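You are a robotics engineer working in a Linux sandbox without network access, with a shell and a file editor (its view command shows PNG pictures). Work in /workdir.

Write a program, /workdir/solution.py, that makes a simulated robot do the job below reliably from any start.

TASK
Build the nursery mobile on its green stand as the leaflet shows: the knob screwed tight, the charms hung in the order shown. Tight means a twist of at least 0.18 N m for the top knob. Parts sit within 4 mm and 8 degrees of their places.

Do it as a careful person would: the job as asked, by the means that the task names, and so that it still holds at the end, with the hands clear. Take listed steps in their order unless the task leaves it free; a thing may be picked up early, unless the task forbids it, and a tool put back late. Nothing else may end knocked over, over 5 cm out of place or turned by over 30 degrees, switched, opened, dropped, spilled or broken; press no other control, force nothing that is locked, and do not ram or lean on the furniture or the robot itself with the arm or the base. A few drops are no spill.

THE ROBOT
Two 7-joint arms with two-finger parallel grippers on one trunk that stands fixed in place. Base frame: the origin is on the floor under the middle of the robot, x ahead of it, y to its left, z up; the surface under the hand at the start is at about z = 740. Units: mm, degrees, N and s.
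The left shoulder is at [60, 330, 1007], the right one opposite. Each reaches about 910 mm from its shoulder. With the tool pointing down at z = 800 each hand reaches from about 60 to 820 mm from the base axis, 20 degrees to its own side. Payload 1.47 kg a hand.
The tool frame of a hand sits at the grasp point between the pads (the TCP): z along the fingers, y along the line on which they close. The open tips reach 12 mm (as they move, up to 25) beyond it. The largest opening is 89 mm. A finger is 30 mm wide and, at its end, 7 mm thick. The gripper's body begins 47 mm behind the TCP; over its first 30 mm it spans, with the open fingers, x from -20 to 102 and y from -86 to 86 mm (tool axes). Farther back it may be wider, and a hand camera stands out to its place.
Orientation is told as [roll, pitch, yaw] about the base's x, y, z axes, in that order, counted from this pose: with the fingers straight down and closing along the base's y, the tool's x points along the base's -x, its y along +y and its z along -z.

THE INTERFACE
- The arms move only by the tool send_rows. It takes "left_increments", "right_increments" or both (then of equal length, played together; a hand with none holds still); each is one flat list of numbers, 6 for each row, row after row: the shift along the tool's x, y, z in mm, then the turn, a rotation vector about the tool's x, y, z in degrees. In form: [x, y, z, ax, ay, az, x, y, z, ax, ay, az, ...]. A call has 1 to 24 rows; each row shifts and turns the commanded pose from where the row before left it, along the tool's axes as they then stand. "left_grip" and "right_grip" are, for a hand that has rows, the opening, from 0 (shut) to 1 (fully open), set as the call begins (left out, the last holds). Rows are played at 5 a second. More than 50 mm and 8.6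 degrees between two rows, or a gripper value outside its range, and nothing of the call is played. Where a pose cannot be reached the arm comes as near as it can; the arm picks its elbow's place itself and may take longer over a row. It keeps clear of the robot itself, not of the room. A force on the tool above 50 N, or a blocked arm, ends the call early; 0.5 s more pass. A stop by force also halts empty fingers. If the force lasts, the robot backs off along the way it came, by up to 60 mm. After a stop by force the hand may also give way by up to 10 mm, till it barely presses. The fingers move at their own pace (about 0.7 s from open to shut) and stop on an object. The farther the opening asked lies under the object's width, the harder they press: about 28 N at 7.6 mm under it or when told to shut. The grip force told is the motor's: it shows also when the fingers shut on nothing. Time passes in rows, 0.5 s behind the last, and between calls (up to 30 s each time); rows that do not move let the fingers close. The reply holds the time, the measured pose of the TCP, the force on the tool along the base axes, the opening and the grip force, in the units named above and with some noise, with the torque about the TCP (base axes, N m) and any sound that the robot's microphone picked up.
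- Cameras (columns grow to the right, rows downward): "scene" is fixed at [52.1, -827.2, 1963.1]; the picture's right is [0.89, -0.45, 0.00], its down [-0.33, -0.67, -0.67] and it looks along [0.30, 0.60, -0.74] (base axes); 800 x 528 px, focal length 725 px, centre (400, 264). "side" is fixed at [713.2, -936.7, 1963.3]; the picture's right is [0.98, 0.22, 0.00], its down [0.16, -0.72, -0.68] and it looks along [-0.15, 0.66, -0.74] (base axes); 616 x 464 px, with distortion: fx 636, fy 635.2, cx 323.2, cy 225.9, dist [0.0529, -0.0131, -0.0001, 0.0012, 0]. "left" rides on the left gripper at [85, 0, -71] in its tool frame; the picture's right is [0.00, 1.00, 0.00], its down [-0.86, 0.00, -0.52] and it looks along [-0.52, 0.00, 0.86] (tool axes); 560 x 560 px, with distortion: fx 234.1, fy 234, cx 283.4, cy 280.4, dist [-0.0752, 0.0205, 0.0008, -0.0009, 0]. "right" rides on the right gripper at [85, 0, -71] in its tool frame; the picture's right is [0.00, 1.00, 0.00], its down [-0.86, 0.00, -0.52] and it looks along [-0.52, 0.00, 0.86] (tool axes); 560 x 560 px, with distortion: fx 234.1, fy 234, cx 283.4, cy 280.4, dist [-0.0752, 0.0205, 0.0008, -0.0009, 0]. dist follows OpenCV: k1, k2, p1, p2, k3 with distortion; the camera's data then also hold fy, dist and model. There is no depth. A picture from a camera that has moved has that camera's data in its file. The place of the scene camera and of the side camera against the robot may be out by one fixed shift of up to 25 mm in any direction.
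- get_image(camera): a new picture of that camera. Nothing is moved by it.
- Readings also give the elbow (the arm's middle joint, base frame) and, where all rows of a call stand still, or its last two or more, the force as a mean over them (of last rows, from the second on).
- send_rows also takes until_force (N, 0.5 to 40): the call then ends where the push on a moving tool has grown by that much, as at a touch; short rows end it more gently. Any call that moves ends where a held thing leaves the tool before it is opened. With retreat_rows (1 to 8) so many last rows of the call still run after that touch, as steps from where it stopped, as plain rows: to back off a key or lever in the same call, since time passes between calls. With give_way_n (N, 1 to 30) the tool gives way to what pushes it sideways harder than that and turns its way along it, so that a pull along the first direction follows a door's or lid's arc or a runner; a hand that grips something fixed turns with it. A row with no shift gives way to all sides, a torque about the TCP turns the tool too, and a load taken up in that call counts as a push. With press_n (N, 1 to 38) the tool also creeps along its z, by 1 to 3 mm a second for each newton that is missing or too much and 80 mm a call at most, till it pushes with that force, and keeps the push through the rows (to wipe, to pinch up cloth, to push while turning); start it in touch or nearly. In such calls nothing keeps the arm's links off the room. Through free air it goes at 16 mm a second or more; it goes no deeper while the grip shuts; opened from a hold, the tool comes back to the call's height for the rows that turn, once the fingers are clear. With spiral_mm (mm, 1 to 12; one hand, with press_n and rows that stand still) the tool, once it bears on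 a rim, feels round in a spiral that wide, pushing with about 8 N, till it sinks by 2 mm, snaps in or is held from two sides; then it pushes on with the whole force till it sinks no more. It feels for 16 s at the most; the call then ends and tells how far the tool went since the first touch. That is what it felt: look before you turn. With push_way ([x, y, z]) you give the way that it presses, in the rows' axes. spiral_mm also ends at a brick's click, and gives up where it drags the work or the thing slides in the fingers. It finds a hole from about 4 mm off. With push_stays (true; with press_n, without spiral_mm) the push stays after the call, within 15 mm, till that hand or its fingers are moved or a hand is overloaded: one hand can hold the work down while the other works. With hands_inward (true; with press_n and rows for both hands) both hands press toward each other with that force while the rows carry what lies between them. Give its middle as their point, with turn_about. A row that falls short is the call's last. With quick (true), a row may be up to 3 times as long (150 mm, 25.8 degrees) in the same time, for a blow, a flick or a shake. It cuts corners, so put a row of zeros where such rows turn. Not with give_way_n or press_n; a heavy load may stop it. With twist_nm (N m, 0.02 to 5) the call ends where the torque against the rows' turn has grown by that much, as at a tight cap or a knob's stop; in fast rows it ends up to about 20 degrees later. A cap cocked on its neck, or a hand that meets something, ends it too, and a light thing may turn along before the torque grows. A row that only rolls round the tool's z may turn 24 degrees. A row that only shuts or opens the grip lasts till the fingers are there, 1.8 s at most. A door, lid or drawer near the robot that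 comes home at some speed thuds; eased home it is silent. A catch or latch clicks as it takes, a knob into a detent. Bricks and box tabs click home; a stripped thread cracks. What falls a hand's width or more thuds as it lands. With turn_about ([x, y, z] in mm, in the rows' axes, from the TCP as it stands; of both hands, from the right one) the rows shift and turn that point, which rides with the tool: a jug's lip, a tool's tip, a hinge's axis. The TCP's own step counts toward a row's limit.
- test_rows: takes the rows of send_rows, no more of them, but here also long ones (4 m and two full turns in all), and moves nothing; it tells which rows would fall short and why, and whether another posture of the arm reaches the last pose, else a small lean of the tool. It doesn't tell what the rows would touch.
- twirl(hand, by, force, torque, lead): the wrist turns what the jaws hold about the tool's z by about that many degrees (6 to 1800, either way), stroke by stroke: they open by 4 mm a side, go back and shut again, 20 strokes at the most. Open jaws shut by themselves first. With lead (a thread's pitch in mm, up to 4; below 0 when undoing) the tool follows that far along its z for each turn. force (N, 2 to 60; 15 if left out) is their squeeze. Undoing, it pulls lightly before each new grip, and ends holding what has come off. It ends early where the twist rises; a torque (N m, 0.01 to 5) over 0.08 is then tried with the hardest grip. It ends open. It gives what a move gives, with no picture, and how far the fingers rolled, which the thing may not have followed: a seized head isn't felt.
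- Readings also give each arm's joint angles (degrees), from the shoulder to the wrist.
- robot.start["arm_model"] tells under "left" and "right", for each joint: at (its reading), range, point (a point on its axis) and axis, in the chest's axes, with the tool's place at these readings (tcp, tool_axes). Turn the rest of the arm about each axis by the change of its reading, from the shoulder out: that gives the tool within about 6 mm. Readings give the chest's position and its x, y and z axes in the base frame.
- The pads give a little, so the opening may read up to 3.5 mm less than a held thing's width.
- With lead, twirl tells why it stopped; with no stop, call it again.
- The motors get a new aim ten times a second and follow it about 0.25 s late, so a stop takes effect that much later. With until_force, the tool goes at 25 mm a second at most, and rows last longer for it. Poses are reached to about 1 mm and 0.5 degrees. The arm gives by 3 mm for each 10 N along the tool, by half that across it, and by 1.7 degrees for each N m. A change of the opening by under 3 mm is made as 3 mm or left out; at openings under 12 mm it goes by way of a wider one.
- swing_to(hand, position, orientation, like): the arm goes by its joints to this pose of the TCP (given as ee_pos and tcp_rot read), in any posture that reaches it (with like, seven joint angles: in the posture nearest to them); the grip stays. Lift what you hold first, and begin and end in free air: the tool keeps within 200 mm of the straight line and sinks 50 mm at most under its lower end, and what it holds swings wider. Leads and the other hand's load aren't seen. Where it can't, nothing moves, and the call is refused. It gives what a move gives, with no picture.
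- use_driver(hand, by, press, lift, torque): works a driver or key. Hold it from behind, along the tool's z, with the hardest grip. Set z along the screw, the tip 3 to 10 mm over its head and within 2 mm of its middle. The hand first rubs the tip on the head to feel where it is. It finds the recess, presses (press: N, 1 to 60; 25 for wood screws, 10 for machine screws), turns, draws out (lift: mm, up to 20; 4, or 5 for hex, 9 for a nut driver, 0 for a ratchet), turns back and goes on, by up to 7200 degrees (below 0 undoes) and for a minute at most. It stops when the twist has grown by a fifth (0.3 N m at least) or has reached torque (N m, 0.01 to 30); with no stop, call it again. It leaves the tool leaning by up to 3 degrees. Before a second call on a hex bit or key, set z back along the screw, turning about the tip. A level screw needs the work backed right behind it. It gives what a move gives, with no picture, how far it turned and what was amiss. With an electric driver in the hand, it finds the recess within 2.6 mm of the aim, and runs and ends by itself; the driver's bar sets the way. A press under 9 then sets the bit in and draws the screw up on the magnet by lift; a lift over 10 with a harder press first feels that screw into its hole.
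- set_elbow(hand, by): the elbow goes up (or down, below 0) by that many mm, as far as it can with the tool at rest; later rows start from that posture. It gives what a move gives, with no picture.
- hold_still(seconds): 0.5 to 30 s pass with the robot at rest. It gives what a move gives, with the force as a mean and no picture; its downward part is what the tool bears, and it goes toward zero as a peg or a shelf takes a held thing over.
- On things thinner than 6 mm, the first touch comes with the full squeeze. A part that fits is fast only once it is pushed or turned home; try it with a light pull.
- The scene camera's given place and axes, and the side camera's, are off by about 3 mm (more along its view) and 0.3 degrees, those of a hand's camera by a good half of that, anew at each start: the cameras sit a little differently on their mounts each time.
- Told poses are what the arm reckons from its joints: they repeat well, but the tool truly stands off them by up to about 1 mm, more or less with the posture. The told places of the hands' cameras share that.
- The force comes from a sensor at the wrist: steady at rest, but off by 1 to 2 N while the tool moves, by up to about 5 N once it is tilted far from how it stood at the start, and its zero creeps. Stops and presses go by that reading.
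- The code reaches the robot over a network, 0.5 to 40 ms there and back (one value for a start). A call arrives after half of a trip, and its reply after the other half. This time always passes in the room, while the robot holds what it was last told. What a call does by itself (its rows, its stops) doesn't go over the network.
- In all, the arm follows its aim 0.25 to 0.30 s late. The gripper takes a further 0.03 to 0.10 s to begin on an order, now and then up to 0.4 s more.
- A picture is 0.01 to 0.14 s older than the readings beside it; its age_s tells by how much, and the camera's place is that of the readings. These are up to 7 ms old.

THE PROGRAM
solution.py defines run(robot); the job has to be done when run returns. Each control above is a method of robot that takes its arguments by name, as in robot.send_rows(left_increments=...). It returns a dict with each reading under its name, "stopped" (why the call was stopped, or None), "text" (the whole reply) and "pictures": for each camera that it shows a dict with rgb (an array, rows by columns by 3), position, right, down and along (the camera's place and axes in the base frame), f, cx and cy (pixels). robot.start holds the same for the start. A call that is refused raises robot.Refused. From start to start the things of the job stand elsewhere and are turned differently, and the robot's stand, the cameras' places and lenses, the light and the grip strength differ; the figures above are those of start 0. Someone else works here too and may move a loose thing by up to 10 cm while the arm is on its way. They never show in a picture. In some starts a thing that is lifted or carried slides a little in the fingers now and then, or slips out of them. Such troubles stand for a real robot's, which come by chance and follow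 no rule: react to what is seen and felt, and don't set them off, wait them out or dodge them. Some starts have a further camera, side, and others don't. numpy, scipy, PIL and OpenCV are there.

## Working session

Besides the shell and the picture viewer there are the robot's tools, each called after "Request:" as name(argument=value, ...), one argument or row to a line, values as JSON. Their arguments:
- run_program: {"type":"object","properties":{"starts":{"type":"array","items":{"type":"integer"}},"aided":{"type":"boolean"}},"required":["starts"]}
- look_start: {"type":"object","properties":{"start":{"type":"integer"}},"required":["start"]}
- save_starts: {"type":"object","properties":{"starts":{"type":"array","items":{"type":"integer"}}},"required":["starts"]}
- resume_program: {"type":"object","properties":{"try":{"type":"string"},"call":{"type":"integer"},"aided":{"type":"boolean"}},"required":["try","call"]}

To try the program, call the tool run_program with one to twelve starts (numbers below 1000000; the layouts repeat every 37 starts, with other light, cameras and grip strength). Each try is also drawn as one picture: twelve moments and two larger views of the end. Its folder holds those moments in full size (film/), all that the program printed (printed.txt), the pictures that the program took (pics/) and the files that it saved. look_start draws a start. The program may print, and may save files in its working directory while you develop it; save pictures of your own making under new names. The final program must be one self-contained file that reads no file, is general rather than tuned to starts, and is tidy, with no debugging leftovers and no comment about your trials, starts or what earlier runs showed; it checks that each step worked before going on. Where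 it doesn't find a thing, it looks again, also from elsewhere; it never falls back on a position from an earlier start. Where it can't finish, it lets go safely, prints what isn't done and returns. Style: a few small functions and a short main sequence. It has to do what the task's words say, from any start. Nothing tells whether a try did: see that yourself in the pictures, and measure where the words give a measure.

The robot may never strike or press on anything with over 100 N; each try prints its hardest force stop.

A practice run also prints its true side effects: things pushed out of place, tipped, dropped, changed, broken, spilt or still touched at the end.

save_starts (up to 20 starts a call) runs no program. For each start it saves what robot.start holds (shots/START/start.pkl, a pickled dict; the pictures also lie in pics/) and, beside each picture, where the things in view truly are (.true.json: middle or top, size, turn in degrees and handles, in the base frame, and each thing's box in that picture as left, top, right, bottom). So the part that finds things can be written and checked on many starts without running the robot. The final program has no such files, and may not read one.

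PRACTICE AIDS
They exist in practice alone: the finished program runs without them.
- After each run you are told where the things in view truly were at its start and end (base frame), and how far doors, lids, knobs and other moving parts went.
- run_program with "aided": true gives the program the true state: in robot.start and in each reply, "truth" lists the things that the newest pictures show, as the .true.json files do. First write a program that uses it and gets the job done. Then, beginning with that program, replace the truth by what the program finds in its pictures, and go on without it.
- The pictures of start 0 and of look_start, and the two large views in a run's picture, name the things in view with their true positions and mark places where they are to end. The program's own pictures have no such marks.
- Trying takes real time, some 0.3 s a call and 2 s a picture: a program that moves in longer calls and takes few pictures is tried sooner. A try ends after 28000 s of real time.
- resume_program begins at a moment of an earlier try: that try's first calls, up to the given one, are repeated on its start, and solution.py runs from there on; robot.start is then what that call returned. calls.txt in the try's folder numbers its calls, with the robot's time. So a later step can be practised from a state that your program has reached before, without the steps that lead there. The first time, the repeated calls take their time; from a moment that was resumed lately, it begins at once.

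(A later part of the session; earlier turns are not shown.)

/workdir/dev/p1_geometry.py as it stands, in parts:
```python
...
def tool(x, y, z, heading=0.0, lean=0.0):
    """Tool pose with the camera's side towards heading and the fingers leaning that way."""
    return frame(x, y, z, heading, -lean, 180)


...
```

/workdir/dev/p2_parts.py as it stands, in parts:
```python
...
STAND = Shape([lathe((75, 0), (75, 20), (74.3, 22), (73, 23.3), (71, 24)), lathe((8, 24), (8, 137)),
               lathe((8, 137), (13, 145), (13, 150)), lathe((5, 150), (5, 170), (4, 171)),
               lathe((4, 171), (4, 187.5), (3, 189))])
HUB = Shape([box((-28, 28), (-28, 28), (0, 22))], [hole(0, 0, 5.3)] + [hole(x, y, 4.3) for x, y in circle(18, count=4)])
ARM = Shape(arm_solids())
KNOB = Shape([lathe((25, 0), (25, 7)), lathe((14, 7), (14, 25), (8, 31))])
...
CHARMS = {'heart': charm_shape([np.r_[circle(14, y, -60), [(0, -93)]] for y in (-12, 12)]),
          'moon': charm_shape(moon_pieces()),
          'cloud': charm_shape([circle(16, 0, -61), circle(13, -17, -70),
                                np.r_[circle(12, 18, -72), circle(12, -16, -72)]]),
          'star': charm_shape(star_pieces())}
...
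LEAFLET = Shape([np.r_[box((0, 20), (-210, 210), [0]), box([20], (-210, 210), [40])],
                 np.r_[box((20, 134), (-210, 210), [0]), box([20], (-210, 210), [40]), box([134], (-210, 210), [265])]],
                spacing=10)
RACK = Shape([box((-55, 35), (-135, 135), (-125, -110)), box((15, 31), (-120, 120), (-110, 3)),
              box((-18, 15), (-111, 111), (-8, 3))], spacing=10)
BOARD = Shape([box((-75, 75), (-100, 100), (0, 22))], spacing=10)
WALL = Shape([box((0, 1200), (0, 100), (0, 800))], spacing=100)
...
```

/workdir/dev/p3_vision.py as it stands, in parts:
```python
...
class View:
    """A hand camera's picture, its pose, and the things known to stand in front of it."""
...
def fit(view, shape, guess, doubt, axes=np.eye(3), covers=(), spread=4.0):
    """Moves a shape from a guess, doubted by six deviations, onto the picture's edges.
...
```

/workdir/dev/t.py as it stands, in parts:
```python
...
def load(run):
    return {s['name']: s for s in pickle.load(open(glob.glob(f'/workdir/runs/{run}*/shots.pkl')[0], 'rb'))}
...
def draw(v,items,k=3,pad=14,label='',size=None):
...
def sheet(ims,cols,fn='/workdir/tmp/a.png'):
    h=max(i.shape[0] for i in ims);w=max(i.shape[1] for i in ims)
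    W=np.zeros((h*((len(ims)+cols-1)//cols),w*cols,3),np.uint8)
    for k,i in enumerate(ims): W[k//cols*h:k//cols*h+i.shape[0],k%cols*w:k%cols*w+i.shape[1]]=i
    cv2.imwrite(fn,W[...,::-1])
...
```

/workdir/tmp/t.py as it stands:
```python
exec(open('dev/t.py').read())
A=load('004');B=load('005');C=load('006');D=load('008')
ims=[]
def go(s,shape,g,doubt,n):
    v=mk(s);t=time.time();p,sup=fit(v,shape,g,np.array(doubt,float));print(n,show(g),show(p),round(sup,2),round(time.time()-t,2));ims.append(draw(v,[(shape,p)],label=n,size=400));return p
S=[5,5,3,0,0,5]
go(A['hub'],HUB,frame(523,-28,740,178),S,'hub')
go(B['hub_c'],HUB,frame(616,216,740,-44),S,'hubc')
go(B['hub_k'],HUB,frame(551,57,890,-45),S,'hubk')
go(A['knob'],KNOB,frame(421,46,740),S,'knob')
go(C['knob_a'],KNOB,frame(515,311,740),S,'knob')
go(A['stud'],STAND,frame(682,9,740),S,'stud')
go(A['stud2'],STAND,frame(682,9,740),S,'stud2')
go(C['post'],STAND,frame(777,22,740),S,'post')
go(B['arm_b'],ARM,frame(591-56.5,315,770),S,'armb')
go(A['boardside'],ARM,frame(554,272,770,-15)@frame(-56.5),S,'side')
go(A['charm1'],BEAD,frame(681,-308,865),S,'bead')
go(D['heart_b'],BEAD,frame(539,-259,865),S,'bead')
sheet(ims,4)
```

Request:
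run_program(
  starts=[0,13],
)

```text
start 0: the program ran to its end; ended at 73 s after 39 calls; force stops 0; side effects: mobile hub is still touched; picture: runs/012_start0/film.png
truly, at the start (base frame, mm): mobile stand middle [483.0, 0.0, 835.0], turned 163.0 degrees; mobile hub middle [653.0, 83.0, 751.0], turned 61.0 degrees; mobile arm middle [509.0, 441.0, 766.0], turned -12.0 degrees; mobile arm middle [499.0, 392.0, 766.0], turned -12.0 degrees; mobile arm middle [489.0, 343.0, 766.0], turned -12.0 degrees; mobile arm middle [479.0, 294.0, 766.0], turned -12.0 degrees; star charm middle [627.0, -281.0, 828.0], turned -121.0 degrees; cloud charm middle [696.0, -169.0, 832.0], turned -121.0 degrees; moon charm middle [593.0, -337.0, 827.0], turned -121.0 degrees; heart charm middle [662.0, -225.0, 827.0], turned -121.0 degrees; top knob middle [654.0, 258.0, 756.0], turned 136.0 degrees; end knob middle [460.0, -726.0, 761.0], turned 28.0 degrees; parts board middle [495.0, 367.0, 755.0], turned -102.0 degrees; ribbon rod middle [575.0, -759.0, 766.0], turned 90.0 degrees; knob rest middle [460.0, -760.0, 747.0], turned -90.0 degrees; ribbon rod middle [645.0, -759.0, 766.0], turned 90.0 degrees
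truly, at the end (base frame, mm): mobile stand middle [531.0, 36.0, 835.0], turned 163.0 degrees; mobile hub middle [399.0, 8.0, 974.0], turned 10.0 degrees; mobile arm middle [509.0, 441.0, 766.0], turned -12.0 degrees; mobile arm middle [499.0, 392.0, 766.0], turned -12.0 degrees; mobile arm middle [489.0, 343.0, 766.0], turned -12.0 degrees; mobile arm middle [479.0, 294.0, 766.0], turned -12.0 degrees; star charm middle [627.0, -281.0, 828.0], turned -121.0 degrees; cloud charm middle [696.0, -169.0, 832.0], turned -121.0 degrees; moon charm middle [593.0, -337.0, 827.0], turned -121.0 degrees; heart charm middle [662.0, -225.0, 827.0], turned -121.0 degrees; top knob middle [654.0, 258.0, 756.0], turned 136.0 degrees; charm stand middle [636.0, -248.0, 804.0], turned 149.0 degrees; parts board middle [495.0, 367.0, 755.0], turned -102.0 degrees
  File "solution.py", line 701, in sight
    raise Trouble(f'the {thing.name} is not where it was')
<run_path>.Trouble: the stand is not where it was

start 13: the program ran to its end; ended at 655 s after 346 calls; force stops 0; side effects: none; picture: runs/012_start13/film.png
truly, at the start (base frame, mm): mobile stand middle [777.0, 22.0, 835.0], turned 149.0 degrees; mobile hub middle [533.0, 23.0, 751.0], turned -54.0 degrees; mobile arm middle [777.0, 350.0, 766.0], turned -27.0 degrees; mobile arm middle [755.0, 305.0, 766.0], turned -27.0 degrees; mobile arm middle [732.0, 260.0, 766.0], turned -27.0 degrees; mobile arm middle [710.0, 216.0, 766.0], turned -27.0 degrees; star charm middle [539.0, -325.0, 828.0], turned -90.0 degrees; cloud charm middle [539.0, -193.0, 832.0], turned -90.0 degrees; moon charm middle [539.0, -390.0, 827.0], turned -90.0 degrees; heart charm middle [539.0, -259.0, 827.0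], turned -90.0 degrees; top knob middle [515.0, 311.0, 756.0], turned -58.0 degrees; charm stand middle [529.0, -292.0, 804.0], turned -180.0 degrees
truly, at the end (base frame, mm): mobile stand middle [560.0, 140.0, 835.0], turned 147.0 degrees; mobile hub middle [560.0, 140.0, 901.0], turned -154.0 degrees; mobile arm middle [627.0, 173.0, 908.0], turned 26.0 degrees; mobile arm middle [527.0, 207.0, 908.0], turned 116.0 degrees; mobile arm middle [592.0, 73.0, 908.0], turned -64.0 degrees; mobile arm middle [493.0, 107.0, 908.0], turned -153.0 degrees; star charm middle [612.0, 33.0, 883.0], turned -65.0 degrees; cloud charm middle [668.0, 193.0, 887.0], turned -64.0 degrees; moon charm middle [507.0, 248.0, 882.0], turned -63.0 degrees; heart charm middle [449.0, 87.0, 882.0], turned -63.0 degrees; top knob middle [560.0, 140.0, 935.0], turned 14.0 degrees; charm stand middle [529.0, -292.0, 804.0], turned -180.0 degrees
```

```bash
cd /workdir; cat runs/012_start0/log.txt | cut -c1-200 | head -20; cat runs/012_start13/log.txt | cut -c1-190
```

```text
   4.3 c2     swing_to right  [ 509.7 -330.3 1090.2] F [0.0, 0.1, -0.1] w 88.7 J [  0 -18   0 119   0  63   0] 
   8.8 c4     swing_to left  [ 510.1  329.6 1089.6] F [0.0, -0.4, -0.3] w 88.7 J [  0 -18   0 119   0  63   0] 
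  10.6 c6   calibrate left [ 1.6  0.9 -1.7] 0.87
  12.6 c8   calibrate right [ 3.8  1.6 -2.7] 0.89
  30.2 c22  plan hub [654.   83.  740.   60.5] left lean 15 twist -7 -> -43
  50.0 c25   refit #8 hub True score 0.94 sup 0.94 [653.2  82.2 740.   61.   -0.    0. ] d [-1.1  0.3  0.   0.6 -0.   0. ]
  60.2 c29   refit #9 hub True score 1.00 sup 1.00 [652.7  82.7 740.   60.6  -0.    0. ] d [ 0.2  0.6  0.  -0.5  0.   0. ]
  73.0 c39   refit #10 stand False score 0.11 sup 0.11 [483.9   0.7 740.    9.1   0.   -0. ] d [ 0.3  0.8  0.  -0.   0.  -0. ]
  73.0 c39 TROUBLE ('the stand is not where it was',) ['_run_module_as_main', '_run_code', 'fit_hub', 'sight']
  73.0 c39 EXC Traceback (most recent call last):
  File "solution.py", line 1072, in run
    _run(_Robot(robot)); _log('END')
    ~~~~^^^^^^^^^^^^^^^
  File "solution.py", line 997, in run
    fit_hub(bench)
    ~~~~~~~^^^^^^^
  File "solution.py", line 906, in fit_hub
    bench.sight(hand.look_at(goal @ inv(hand.held), goal[:3, 3] - (0, 0, 40)), stand)
    ~~~~~~~~~~~^^^^^^^^^^^^^^^^^^^^^^^^^^^^^^^^^^^^^^^^^^^^^^^^^^^^^^^^^^^^^^^^^^^^^^
  File "solution.py", line 701, in sight
   4.2 c2     swing_to right  [ 510.3 -329.7 1089.5] F [0.5, -0.6, 0.3] w 88.9 J [  0 -18   0 119   0  63   0] 
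   8.4 c4     swing_to left  [ 509.5  330.3 1089.4] F [0.0, 0.3, -0.1] w 88.9 J [  2 -18  -2 120   0  63   0] 
  10.1 c6   calibrate left [ 1.7 -2.3 -0.1] 0.86
  12.0 c8   calibrate right [ 0.5 -0.2 -1.6] 0.89
  28.6 c22  plan stand [776.6  19.6 740.    2.1] left lean 30 twist -5 -> -7
  47.1 c25   refit #8 stand True score 0.94 sup 0.94 [776.4  20.8 740.    2.1   0.   -0. ] d [-0.1  1.2 -0.   0.  -0.  -0. ]
  51.1 c28   refit #9 stand True score 0.93 sup 0.93 [776.4  20.8 740.    2.1   0.   -0. ] d [-0. -0.  0.  0.  0. -0.]
  66.3 c39   load #10 stand w 25.5 sup 0.95 d [-2.7  1.6  0.6  0.1  1.1  0.7]
  71.3 c40     send_rows left {'until_force': 9} [552.5 143.3 897.3] F [-0.2, 1.0, -8.9] w 25.5 J [  1   3  21 140  16   7 -22] stopped in row 21 (left hand): the force on the tool changed b
  77.1 c45   refit #11 stand True score 0.92 sup 0.92 [560.3 139.7 740.    0.   -0.   -0. ] d [ 1.1 -0.3 -0.   0.  -0.  -0. ]
  77.1 c45  plan hub [532.7  21.7 740.   36. ] left lean 0 twist 69 -> -43
  81.0 c48   refit #12 hub True score 0.94 sup 0.94 [533.   21.9 740.   36.2   0.   -0. ] d [ 0.3 -0.1 -0.   0.2  0.  -0. ]
  92.4 c53   refit #13 hub True score 1.00 sup 1.00 [532.6  21.6 740.   36.2  -0.   -0. ] d [-0.5 -0.   0.   0.  -0.  -0. ]
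 103.1 c59   refit #14 stand True score 0.97 sup 0.97 [560.1 139.6 740.   26.2   0.   -0. ] d [-0.2 -0.1 -0.   0.   0.  -0. ]
 106.2 c62   load #15 hub w 56.1 sup 0.97 d [ 0.3 -0.   0.2 -0.   0.3  0.1]
 114.5 c67     send_rows left {'until_force': 3.5} [560.2 139.4 916.5] F [0.1, 0.1, 0.3] w 56.1 J [-29  25  57 106 -23  62 -27] stopped in row 23 (left hand): the force on the tool changed b
 114.5 c67   lower 0.3
 119.0 c72   refit #16 hub True score 0.95 sup 0.95 [560.  138.7 890.3  26.3  -0.1   0.4] d [-0.5 -0.8  0.3  0.1 -0.1  0.4]
 119.0 c72  plan arm [659.2 239.3 770.  -26.5] left lean 10 twist -17 -> -128
 122.0 c75   refit #17 arm True score 0.77 sup 0.77 [660.1 239.9 770.  -26.7   0.   -0. ] d [ 0.5  0.9  0.  -0.1  0.   0. ]
 131.7 c79   refit #18 arm True score 0.95 sup 0.95 [659.2 239.8 770.  -26.6   0.   -0. ] d [-0.7 -0.5 -0.   0.1  0.  -0. ]
 145.4 c89   refit #19 hub True score 0.97 sup 0.97 [560.1 139.6 890.5  26.2  -0.3   0.4] d [ 0.5  0.8  0.1 -0.1 -0.2 -0.1]
 149.0 c92   load #20 arm w 12.1 sup 1.00 d [ 0.7  0.   0.4  0.  -0.  -0.3]
 154.9 c97     send_rows left {'until_force': 3.5} [510.6 115.1 933.4] F [0.1, 0.3, 0.4] w 12.1 J [ -42   39   80  105  -30   75 -107] stopped in row 12 (left hand): the force on the tool ch
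 154.9 c97   lower -0.1
 159.3 c102   refit #21 arm True score 0.94 sup 0.94 [ 542.9  131.2  912.4 -153.9    5.6   -2. ] d [ 1.7 -0.4  0.2 -0.1  5.9 -2. ]
 159.3 c102  plan arm [681.8 284.2 770.  -26.7] left lean 10 twist -21 -> -39
 164.0 c105   refit #22 arm True score 0.77 sup 0.77 [681.9 284.4 770.  -26.7  -0.    0. ] d [-0.   0.2  0.  -0.   0.   0. ]
 174.7 c110   refit #23 arm True score 0.98 sup 0.98 [681.4 284.5 770.  -26.7   0.   -0. ] d [-0.5 -0.1  0.   0.   0.  -0. ]
 186.5 c120   refit #24 hub True score 0.94 sup 0.94 [560.6 139.5 890.3  26.3  -2.4   0.6] d [ 0.4 -0.3 -0.1  0.2 -2.1  0.3]
 190.1 c123   load #25 arm w 12.1 sup 0.92 d [ 0.2  0.3  0.3 -0.4 -0.  -0.4]
 196.2 c128     send_rows left {'until_force': 3.5} [585.   87.3 932.7] F [-0.1, 0.5, 0.3] w 12.1 J [-26  28  58 103 -22  55 -26] stopped in row 12 (left hand): the force on the tool changed
 196.2 c128   lower -0.1
 200.5 c133   refit #26 arm True score 0.71 sup 0.71 [569.  122.3 910.8 -64.    5.2   5.7] d [ 0.6  0.6 -1.2 -0.1  5.1  5.5]
 200.5 c133  plan arm [704.  329.1 770.  -26.7] left lean 10 twist -25 -> 133
 203.6 c136   refit #27 arm True score 0.78 sup 0.78 [704.7 329.1 770.  -26.7  -0.    0. ] d [ 0.6  0.3 -0.  -0.   0.   0. ]
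 211.7 c140   refit #28 arm True score 0.96 sup 0.96 [703.8 329.2 770.  -26.7   0.    0. ] d [-0.8 -0.3  0.  -0.   0.  -0. ]
 222.8 c146   refit #29 hub True score 0.94 sup 0.94 [559.9 140.  890.2  25.8  -1.8   2.5] d [-0.4  0.7 -0.2 -0.5  0.5  1.8]
 226.4 c149   load #30 arm w 12.1 sup 0.88 d [ 0.4 -0.1  0.5 -0.1  0.  -0.3]
 232.0 c153     send_rows left {'until_force': 3.5} [535.5 190.1 932.8] F [-0.4, 0.3, 0.8] w 12.1 J [  2  13  19 106 -11  70 141] stopped in row 12 (left hand): the force on the tool changed
 232.0 c153   lower -0.6
 236.6 c158   refit #31 arm True score 0.95 sup 0.95 [552.  155.6 912.3 116.4   3.1  -0.4] d [ 0.2 -0.1  0.   0.7  2.9 -0.6]
 236.6 c158  plan arm [726.5 373.6 770.  -26.6] left lean 20 twist -29 -> 43
 241.5 c161   refit #32 arm True score 0.77 sup 0.77 [726.5 373.4 770.  -26.7   0.    0. ] d [ 0.1 -0.2 -0.  -0.1  0.   0. ]
 249.8 c165   refit #33 arm True score 1.00 sup 1.00 [726.1 374.  770.  -26.6   0.    0. ] d [-0.6  0.4 -0.   0.1  0.  -0. ]
 259.2 c171   refit #34 hub True score 0.95 sup 0.95 [560.3 139.7 889.1  26.2   0.1   0.5] d [ 0.2 -0.4 -1.1  0.3  1.9 -1.9]
 262.9 c174   load #35 arm w 12.1 sup 0.93 d [ 0.4  0.2  0.5 -0.3  0.  -0.3]
 268.9 c179     send_rows left {'until_force': 3.5} [608.8 163.3 934.2] F [-0.2, 0.4, 0.4] w 12.1 J [ -5  14  28 111 -30  47  67] stopped in row 13 (left hand): the force on the tool changed
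 268.9 c179   lower 1.2
 273.2 c184   refit #36 arm True score 0.85 sup 0.85 [576.2 147.6 912.1  26.8   2.    3.1] d [-0.2  0.1 -0.1  0.7  2.1  3.2]
 273.2 c184  plan knob [514.4 310.1 740.   -0.1] left lean 30 twist -28 -> -13
 277.1 c187   refit #37 knob True score 0.81 sup 0.81 [514.7 309.4 740.   -0.1   0.   -0. ] d [ 0.3 -0.7  0.  -0.  -0.  -0. ]
 285.3 c190   refit #38 knob True score 0.96 sup 0.96 [514.7 310.  740.   -0.1   0.   -0. ] d [-0.   0.6  0.  -0.   0.   0. ]
 298.1 c202   refit #39 hub True score 0.95 sup 0.95 [559.9 139.6 889.4  27.1  -0.9   0.6] d [-0.4  0.1  0.3  0.9 -0.9  0.1]
 302.6 c205   load #40 knob w 27.9 sup 0.93 d [-0.1  0.2  1.3 -0.  -0.2 -0.2]
 307.2 c210     send_rows left {'until_force': 3.5} [554.5 133.  965.7] F [-0.5, 0.2, 0.2] w 27.9 J [-81 -25 105 113  -6  53  80] stopped in row 5 (left hand): the force on the tool changed 
 307.2 c210   lower 0.7
 313.7 c212     send_rows left {'until_force': 3.5} [559.8 147.9 965.2] F [0.0, -1.4, 2.8] w 27.9 J [-17  10  28 112  30  58 -97] stopped in row 7 (left hand): the force on the tool changed 
 317.0 c216   refit #41 knob True score 0.87 sup 0.87 [559.9 139.3 928.7 -60.9   0.1  -0.2] d [-0.2  0.1  0.5 -0.   0.4 -0.4]
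 320.6 c219   refit #42 knob True score 0.91 sup 0.91 [560.2 138.8 928.3 -60.9  -0.2  -0.1] d [ 0.6  0.  -0.4 -0.  -0.2  0.1]
 374.0 c225     twirl left {'hand': 'left', 'by': 720, 'torque': 0.26, 'lead': 1.5} [559.9 138.8 960.3] F [0.1, 0.2, 0.0] w 42.0 J [  9  13  14 103  -4  65   3] 
 423.3 c226     twirl left {'hand': 'left', 'by': 720, 'torque': 0.26, 'lead': 1.5} [559.  139.  957.7] F [0.3, 0.1, 0.1] w 41.6 J [ 11  12  11 103  -4  64   2] 
 477.4 c227     twirl left {'hand': 'left', 'by': 720, 'torque': 0.26, 'lead': 1.5} [558.8 139.  955.2] F [0.6, 0.2, 0.4] w 41.6 J [ 13  13   9 103  -3  64  22] the twist at the wrist rose t
 480.7 c231   refit #43 knob True score 0.89 sup 0.89 [559.6 138.9 920.7  27.1   0.2   0.2] d [-0.2 -0.2  1.3 -0.   1.1 -0.4]
 480.7 c231  plan heart [ 538.2 -258.8  865.     0.2] right lean 15 twist -8 -> -22
 488.4 c235   refit #44 heart True score 1.00 sup 1.00 [ 538.9 -258.2  865.     0.2    0.     0. ] d [ 0.7  0.6 -0.  -0.   0.  -0. ]
 494.1 c240   refit #45 heart True score 1.00 sup 1.00 [ 539.1 -258.7  865.     0.2    0.     0. ] d [ 0.1 -0.5  0.   0.  -0.   0. ]
 506.1 c248   refit #46 arm True score 0.77 sup 0.77 [ 541.5  132.7  913.  -154.1    1.8   -4.2] d [ 0.5 -1.9  0.6 -0.3 -3.8 -2.2]
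 513.3 c251   load #47 heart w 16.1 sup 0.78 d [0.5 0.2 0.8 0.2 0.2 0.7]
 517.7 c254     send_rows right {'until_force': 3.5} [445.   85.7 950.6] F [0.1, -0.2, 1.1] w 16.1 J [ 22  11  29 112 -18  46  35] stopped in row 6 (right hand): the force on the tool change
 517.7 c254   lower 1.7
 522.8 c259   refit #48 heart True score 0.84 sup 0.84 [449.1  86.9 920.6  26.4  -0.    0.8] d [-0.5 -0.5  1.1 -0.   0.1  0.8]
 522.8 c259  plan moon [ 538.7 -390.8  865.     0.2] right lean 35 twist 8 -> -29
 527.1 c262   refit #49 moon True score 1.00 sup 1.00 [ 538.3 -391.2  865.     0.2    0.     0. ] d [-0.3 -0.4 -0.   0.  -0.   0. ]
 532.0 c265   refit #50 moon True score 1.00 sup 1.00 [ 538.8 -390.7  865.     0.2    0.     0. ] d [ 0.4  0.5 -0.  -0.   0.   0. ]
 544.5 c273   refit #51 arm True score 0.93 sup 0.93 [550.8 156.3 913.2 116.   -1.1  -4.4] d [ 1.1  0.8  1.  -0.5 -4.2 -4. ]
 554.3 c277   load #52 moon w 15.6 sup 0.89 d [-1.1 -0.2 -5.1 -0.6  3.4 -0.9]
 563.3 c285   lower -3.4
 567.9 c289   refit #53 moon True score 0.80 sup 0.80 [506.8 248.1 919.8  25.5   0.4   1. ] d [ 0.9  0.1  0.1 -0.   0.7  0.9]
 567.9 c289  plan cloud [ 538.  -192.8  865.     0.2] left lean 35 twist 48 -> 38
 577.2 c293   refit #54 cloud True score 1.00 sup 1.00 [ 538.2 -193.7  865.     0.2    0.     0. ] d [ 0.2 -0.9 -0.  -0.  -0.   0. ]
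 581.3 c296   refit #55 cloud True score 1.00 sup 1.00 [ 537.9 -193.7  865.     0.2    0.     0. ] d [-0.3 -0.   0.  -0.  -0.   0. ]
 593.0 c304   refit #56 arm True score 0.86 sup 0.86 [576.2 147.3 912.3  26.5   0.6   3.4] d [-0.1 -0.3  0.3 -0.2 -1.4  0.3]
 601.0 c307   load #57 cloud w 15.6 sup 0.85 d [-0.   0.1 -2.3  0.4 -0.5  0.6]
 605.9 c311   lower -2.6
 610.4 c315   refit #58 cloud True score 0.72 sup 0.72 [667.9 192.9 917.4  26.3   0.8  -0.6] d [ 1.   0.7  0.8 -0.   0.9 -0.7]
 610.4 c315  plan star [ 538.4 -324.8  865.     0.2] right lean 15 twist -0 -> -5
 617.4 c319   refit #59 star True score 1.00 sup 1.00 [ 539.2 -324.3  865.     0.2    0.     0. ] d [ 0.7  0.5 -0.  -0.   0.  -0. ]
 620.2 c322   refit #60 star True score 1.00 sup 1.00 [ 539.  -324.7  865.     0.2    0.     0. ] d [-0.2 -0.4 -0.  -0.   0.   0. ]
 633.1 c332   refit #61 arm True score 0.77 sup 0.77 [566.8 125.1 911.4 -64.4   1.4   0.6] d [-3.5 -0.6  0.4 -0.  -3.9 -5.2]
 640.6 c335   load #62 star w 16.1 sup 0.81 d [-0.4  0.2 -1.5  0.1 -0.3  0.3]
 648.2 c341     send_rows right {'until_force': 3.5} [608.1  31.9 951.2] F [0.7, -0.2, 1.2] w 16.1 J [ 24  27  13  89 -11  50  16] stopped in row 6 (right hand): the force on the tool change
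 648.2 c341   lower 0.5
 651.7 c345   refit #63 star True score 0.84 sup 0.84 [611.4  33.6 919.1  25.1  -0.    0.3] d [ 0.1 -0.   1.5 -0.   0.2 -0.1]
 655.1 c346 END
 655.1 c346 cpu 19 s, 64 pictures
```

View /workdir/runs/012_start13/film.png

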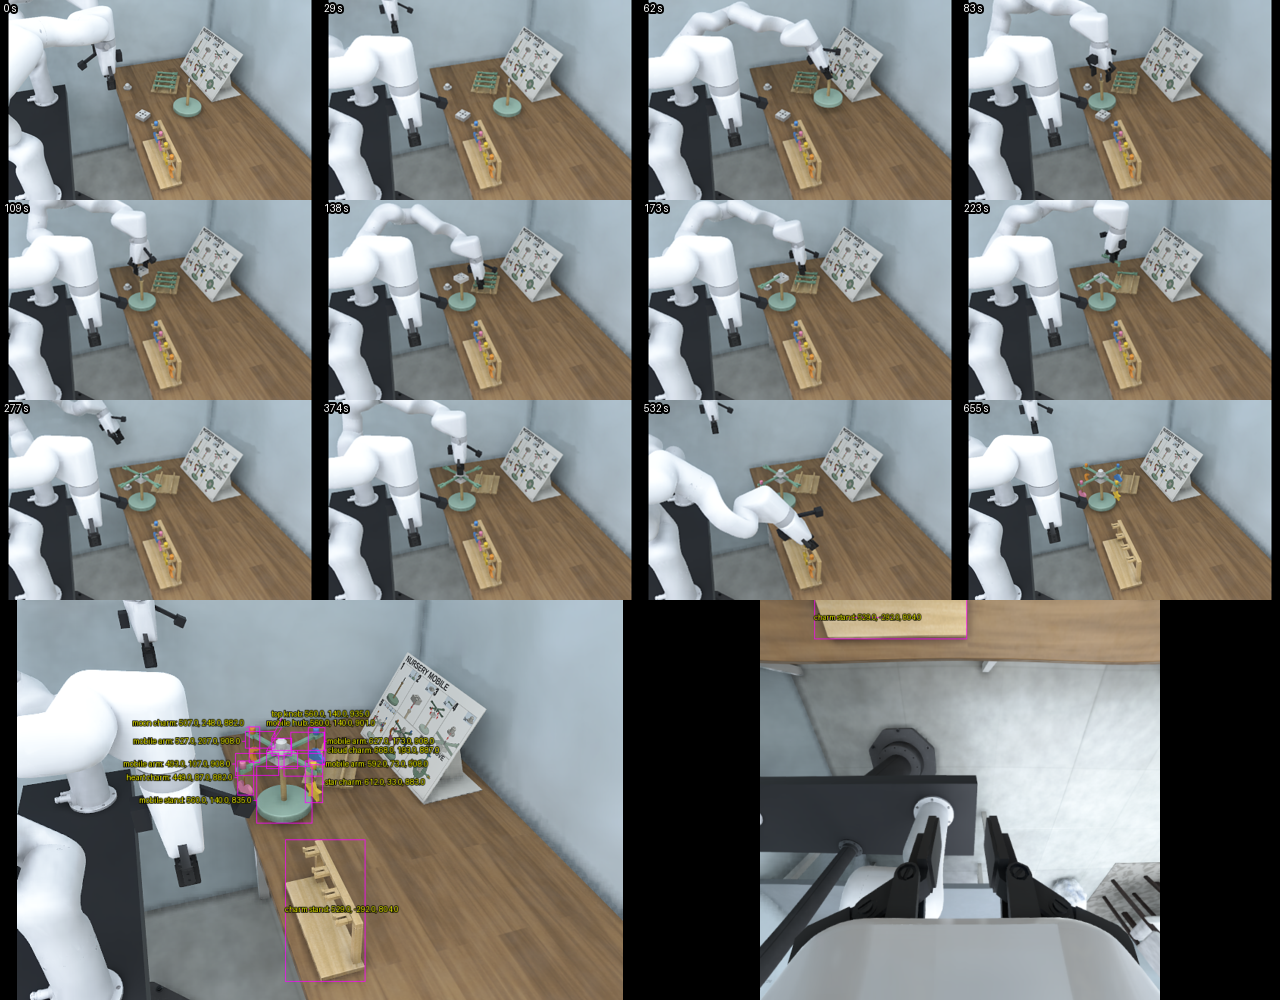

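```bash
cd /workdir; cat >> dev/t.py <<'EOF'

SH={'stand':STAND,'hub':HUB,'knob':KNOB,'arm':ARM,'leaflet':LEAFLET,'rack':RACK,'board':BOARD,'wall':WALL,**CHARMS}
def shots(run):
    S=pickle.load(open(glob.glob(f'/workdir/runs/{run}/shots.pkl')[0],'rb'))
    for s in S: s['pic']['rgb']=cv2.imdecode(s['pic']['rgb'],1)
    return S
def vw(s): return View(s['pic'],s['opening'],s['offset'],s['wood'])
EOF
cat > tmp/m.py <<'EOF'
exec(open('/workdir/dev/t.py').read())
S=shots('012_start13'); ims=[]
for k in (47,52,57,62):
    s=S[k]; v=vw(s); sh=SH[s['load']]
    ims.append(draw(v,[(sh,v.tool@s['held'])],size=380,label='guess'))
for k in (47,52,57,62):
    s=S[k]; v=vw(s); sh=SH[s['load']]
    p,sup=fit(v,sh,v.tool@s['held'],[3,.4,3,1,4,0],v.tool[:3,:3],spread=7)
    ims.append(draw(v,[(sh,p)],size=380,label='%.2f'%sup))
sheet(ims,4)
EOF
python3 tmp/m.py
```

```text
(no output)
```

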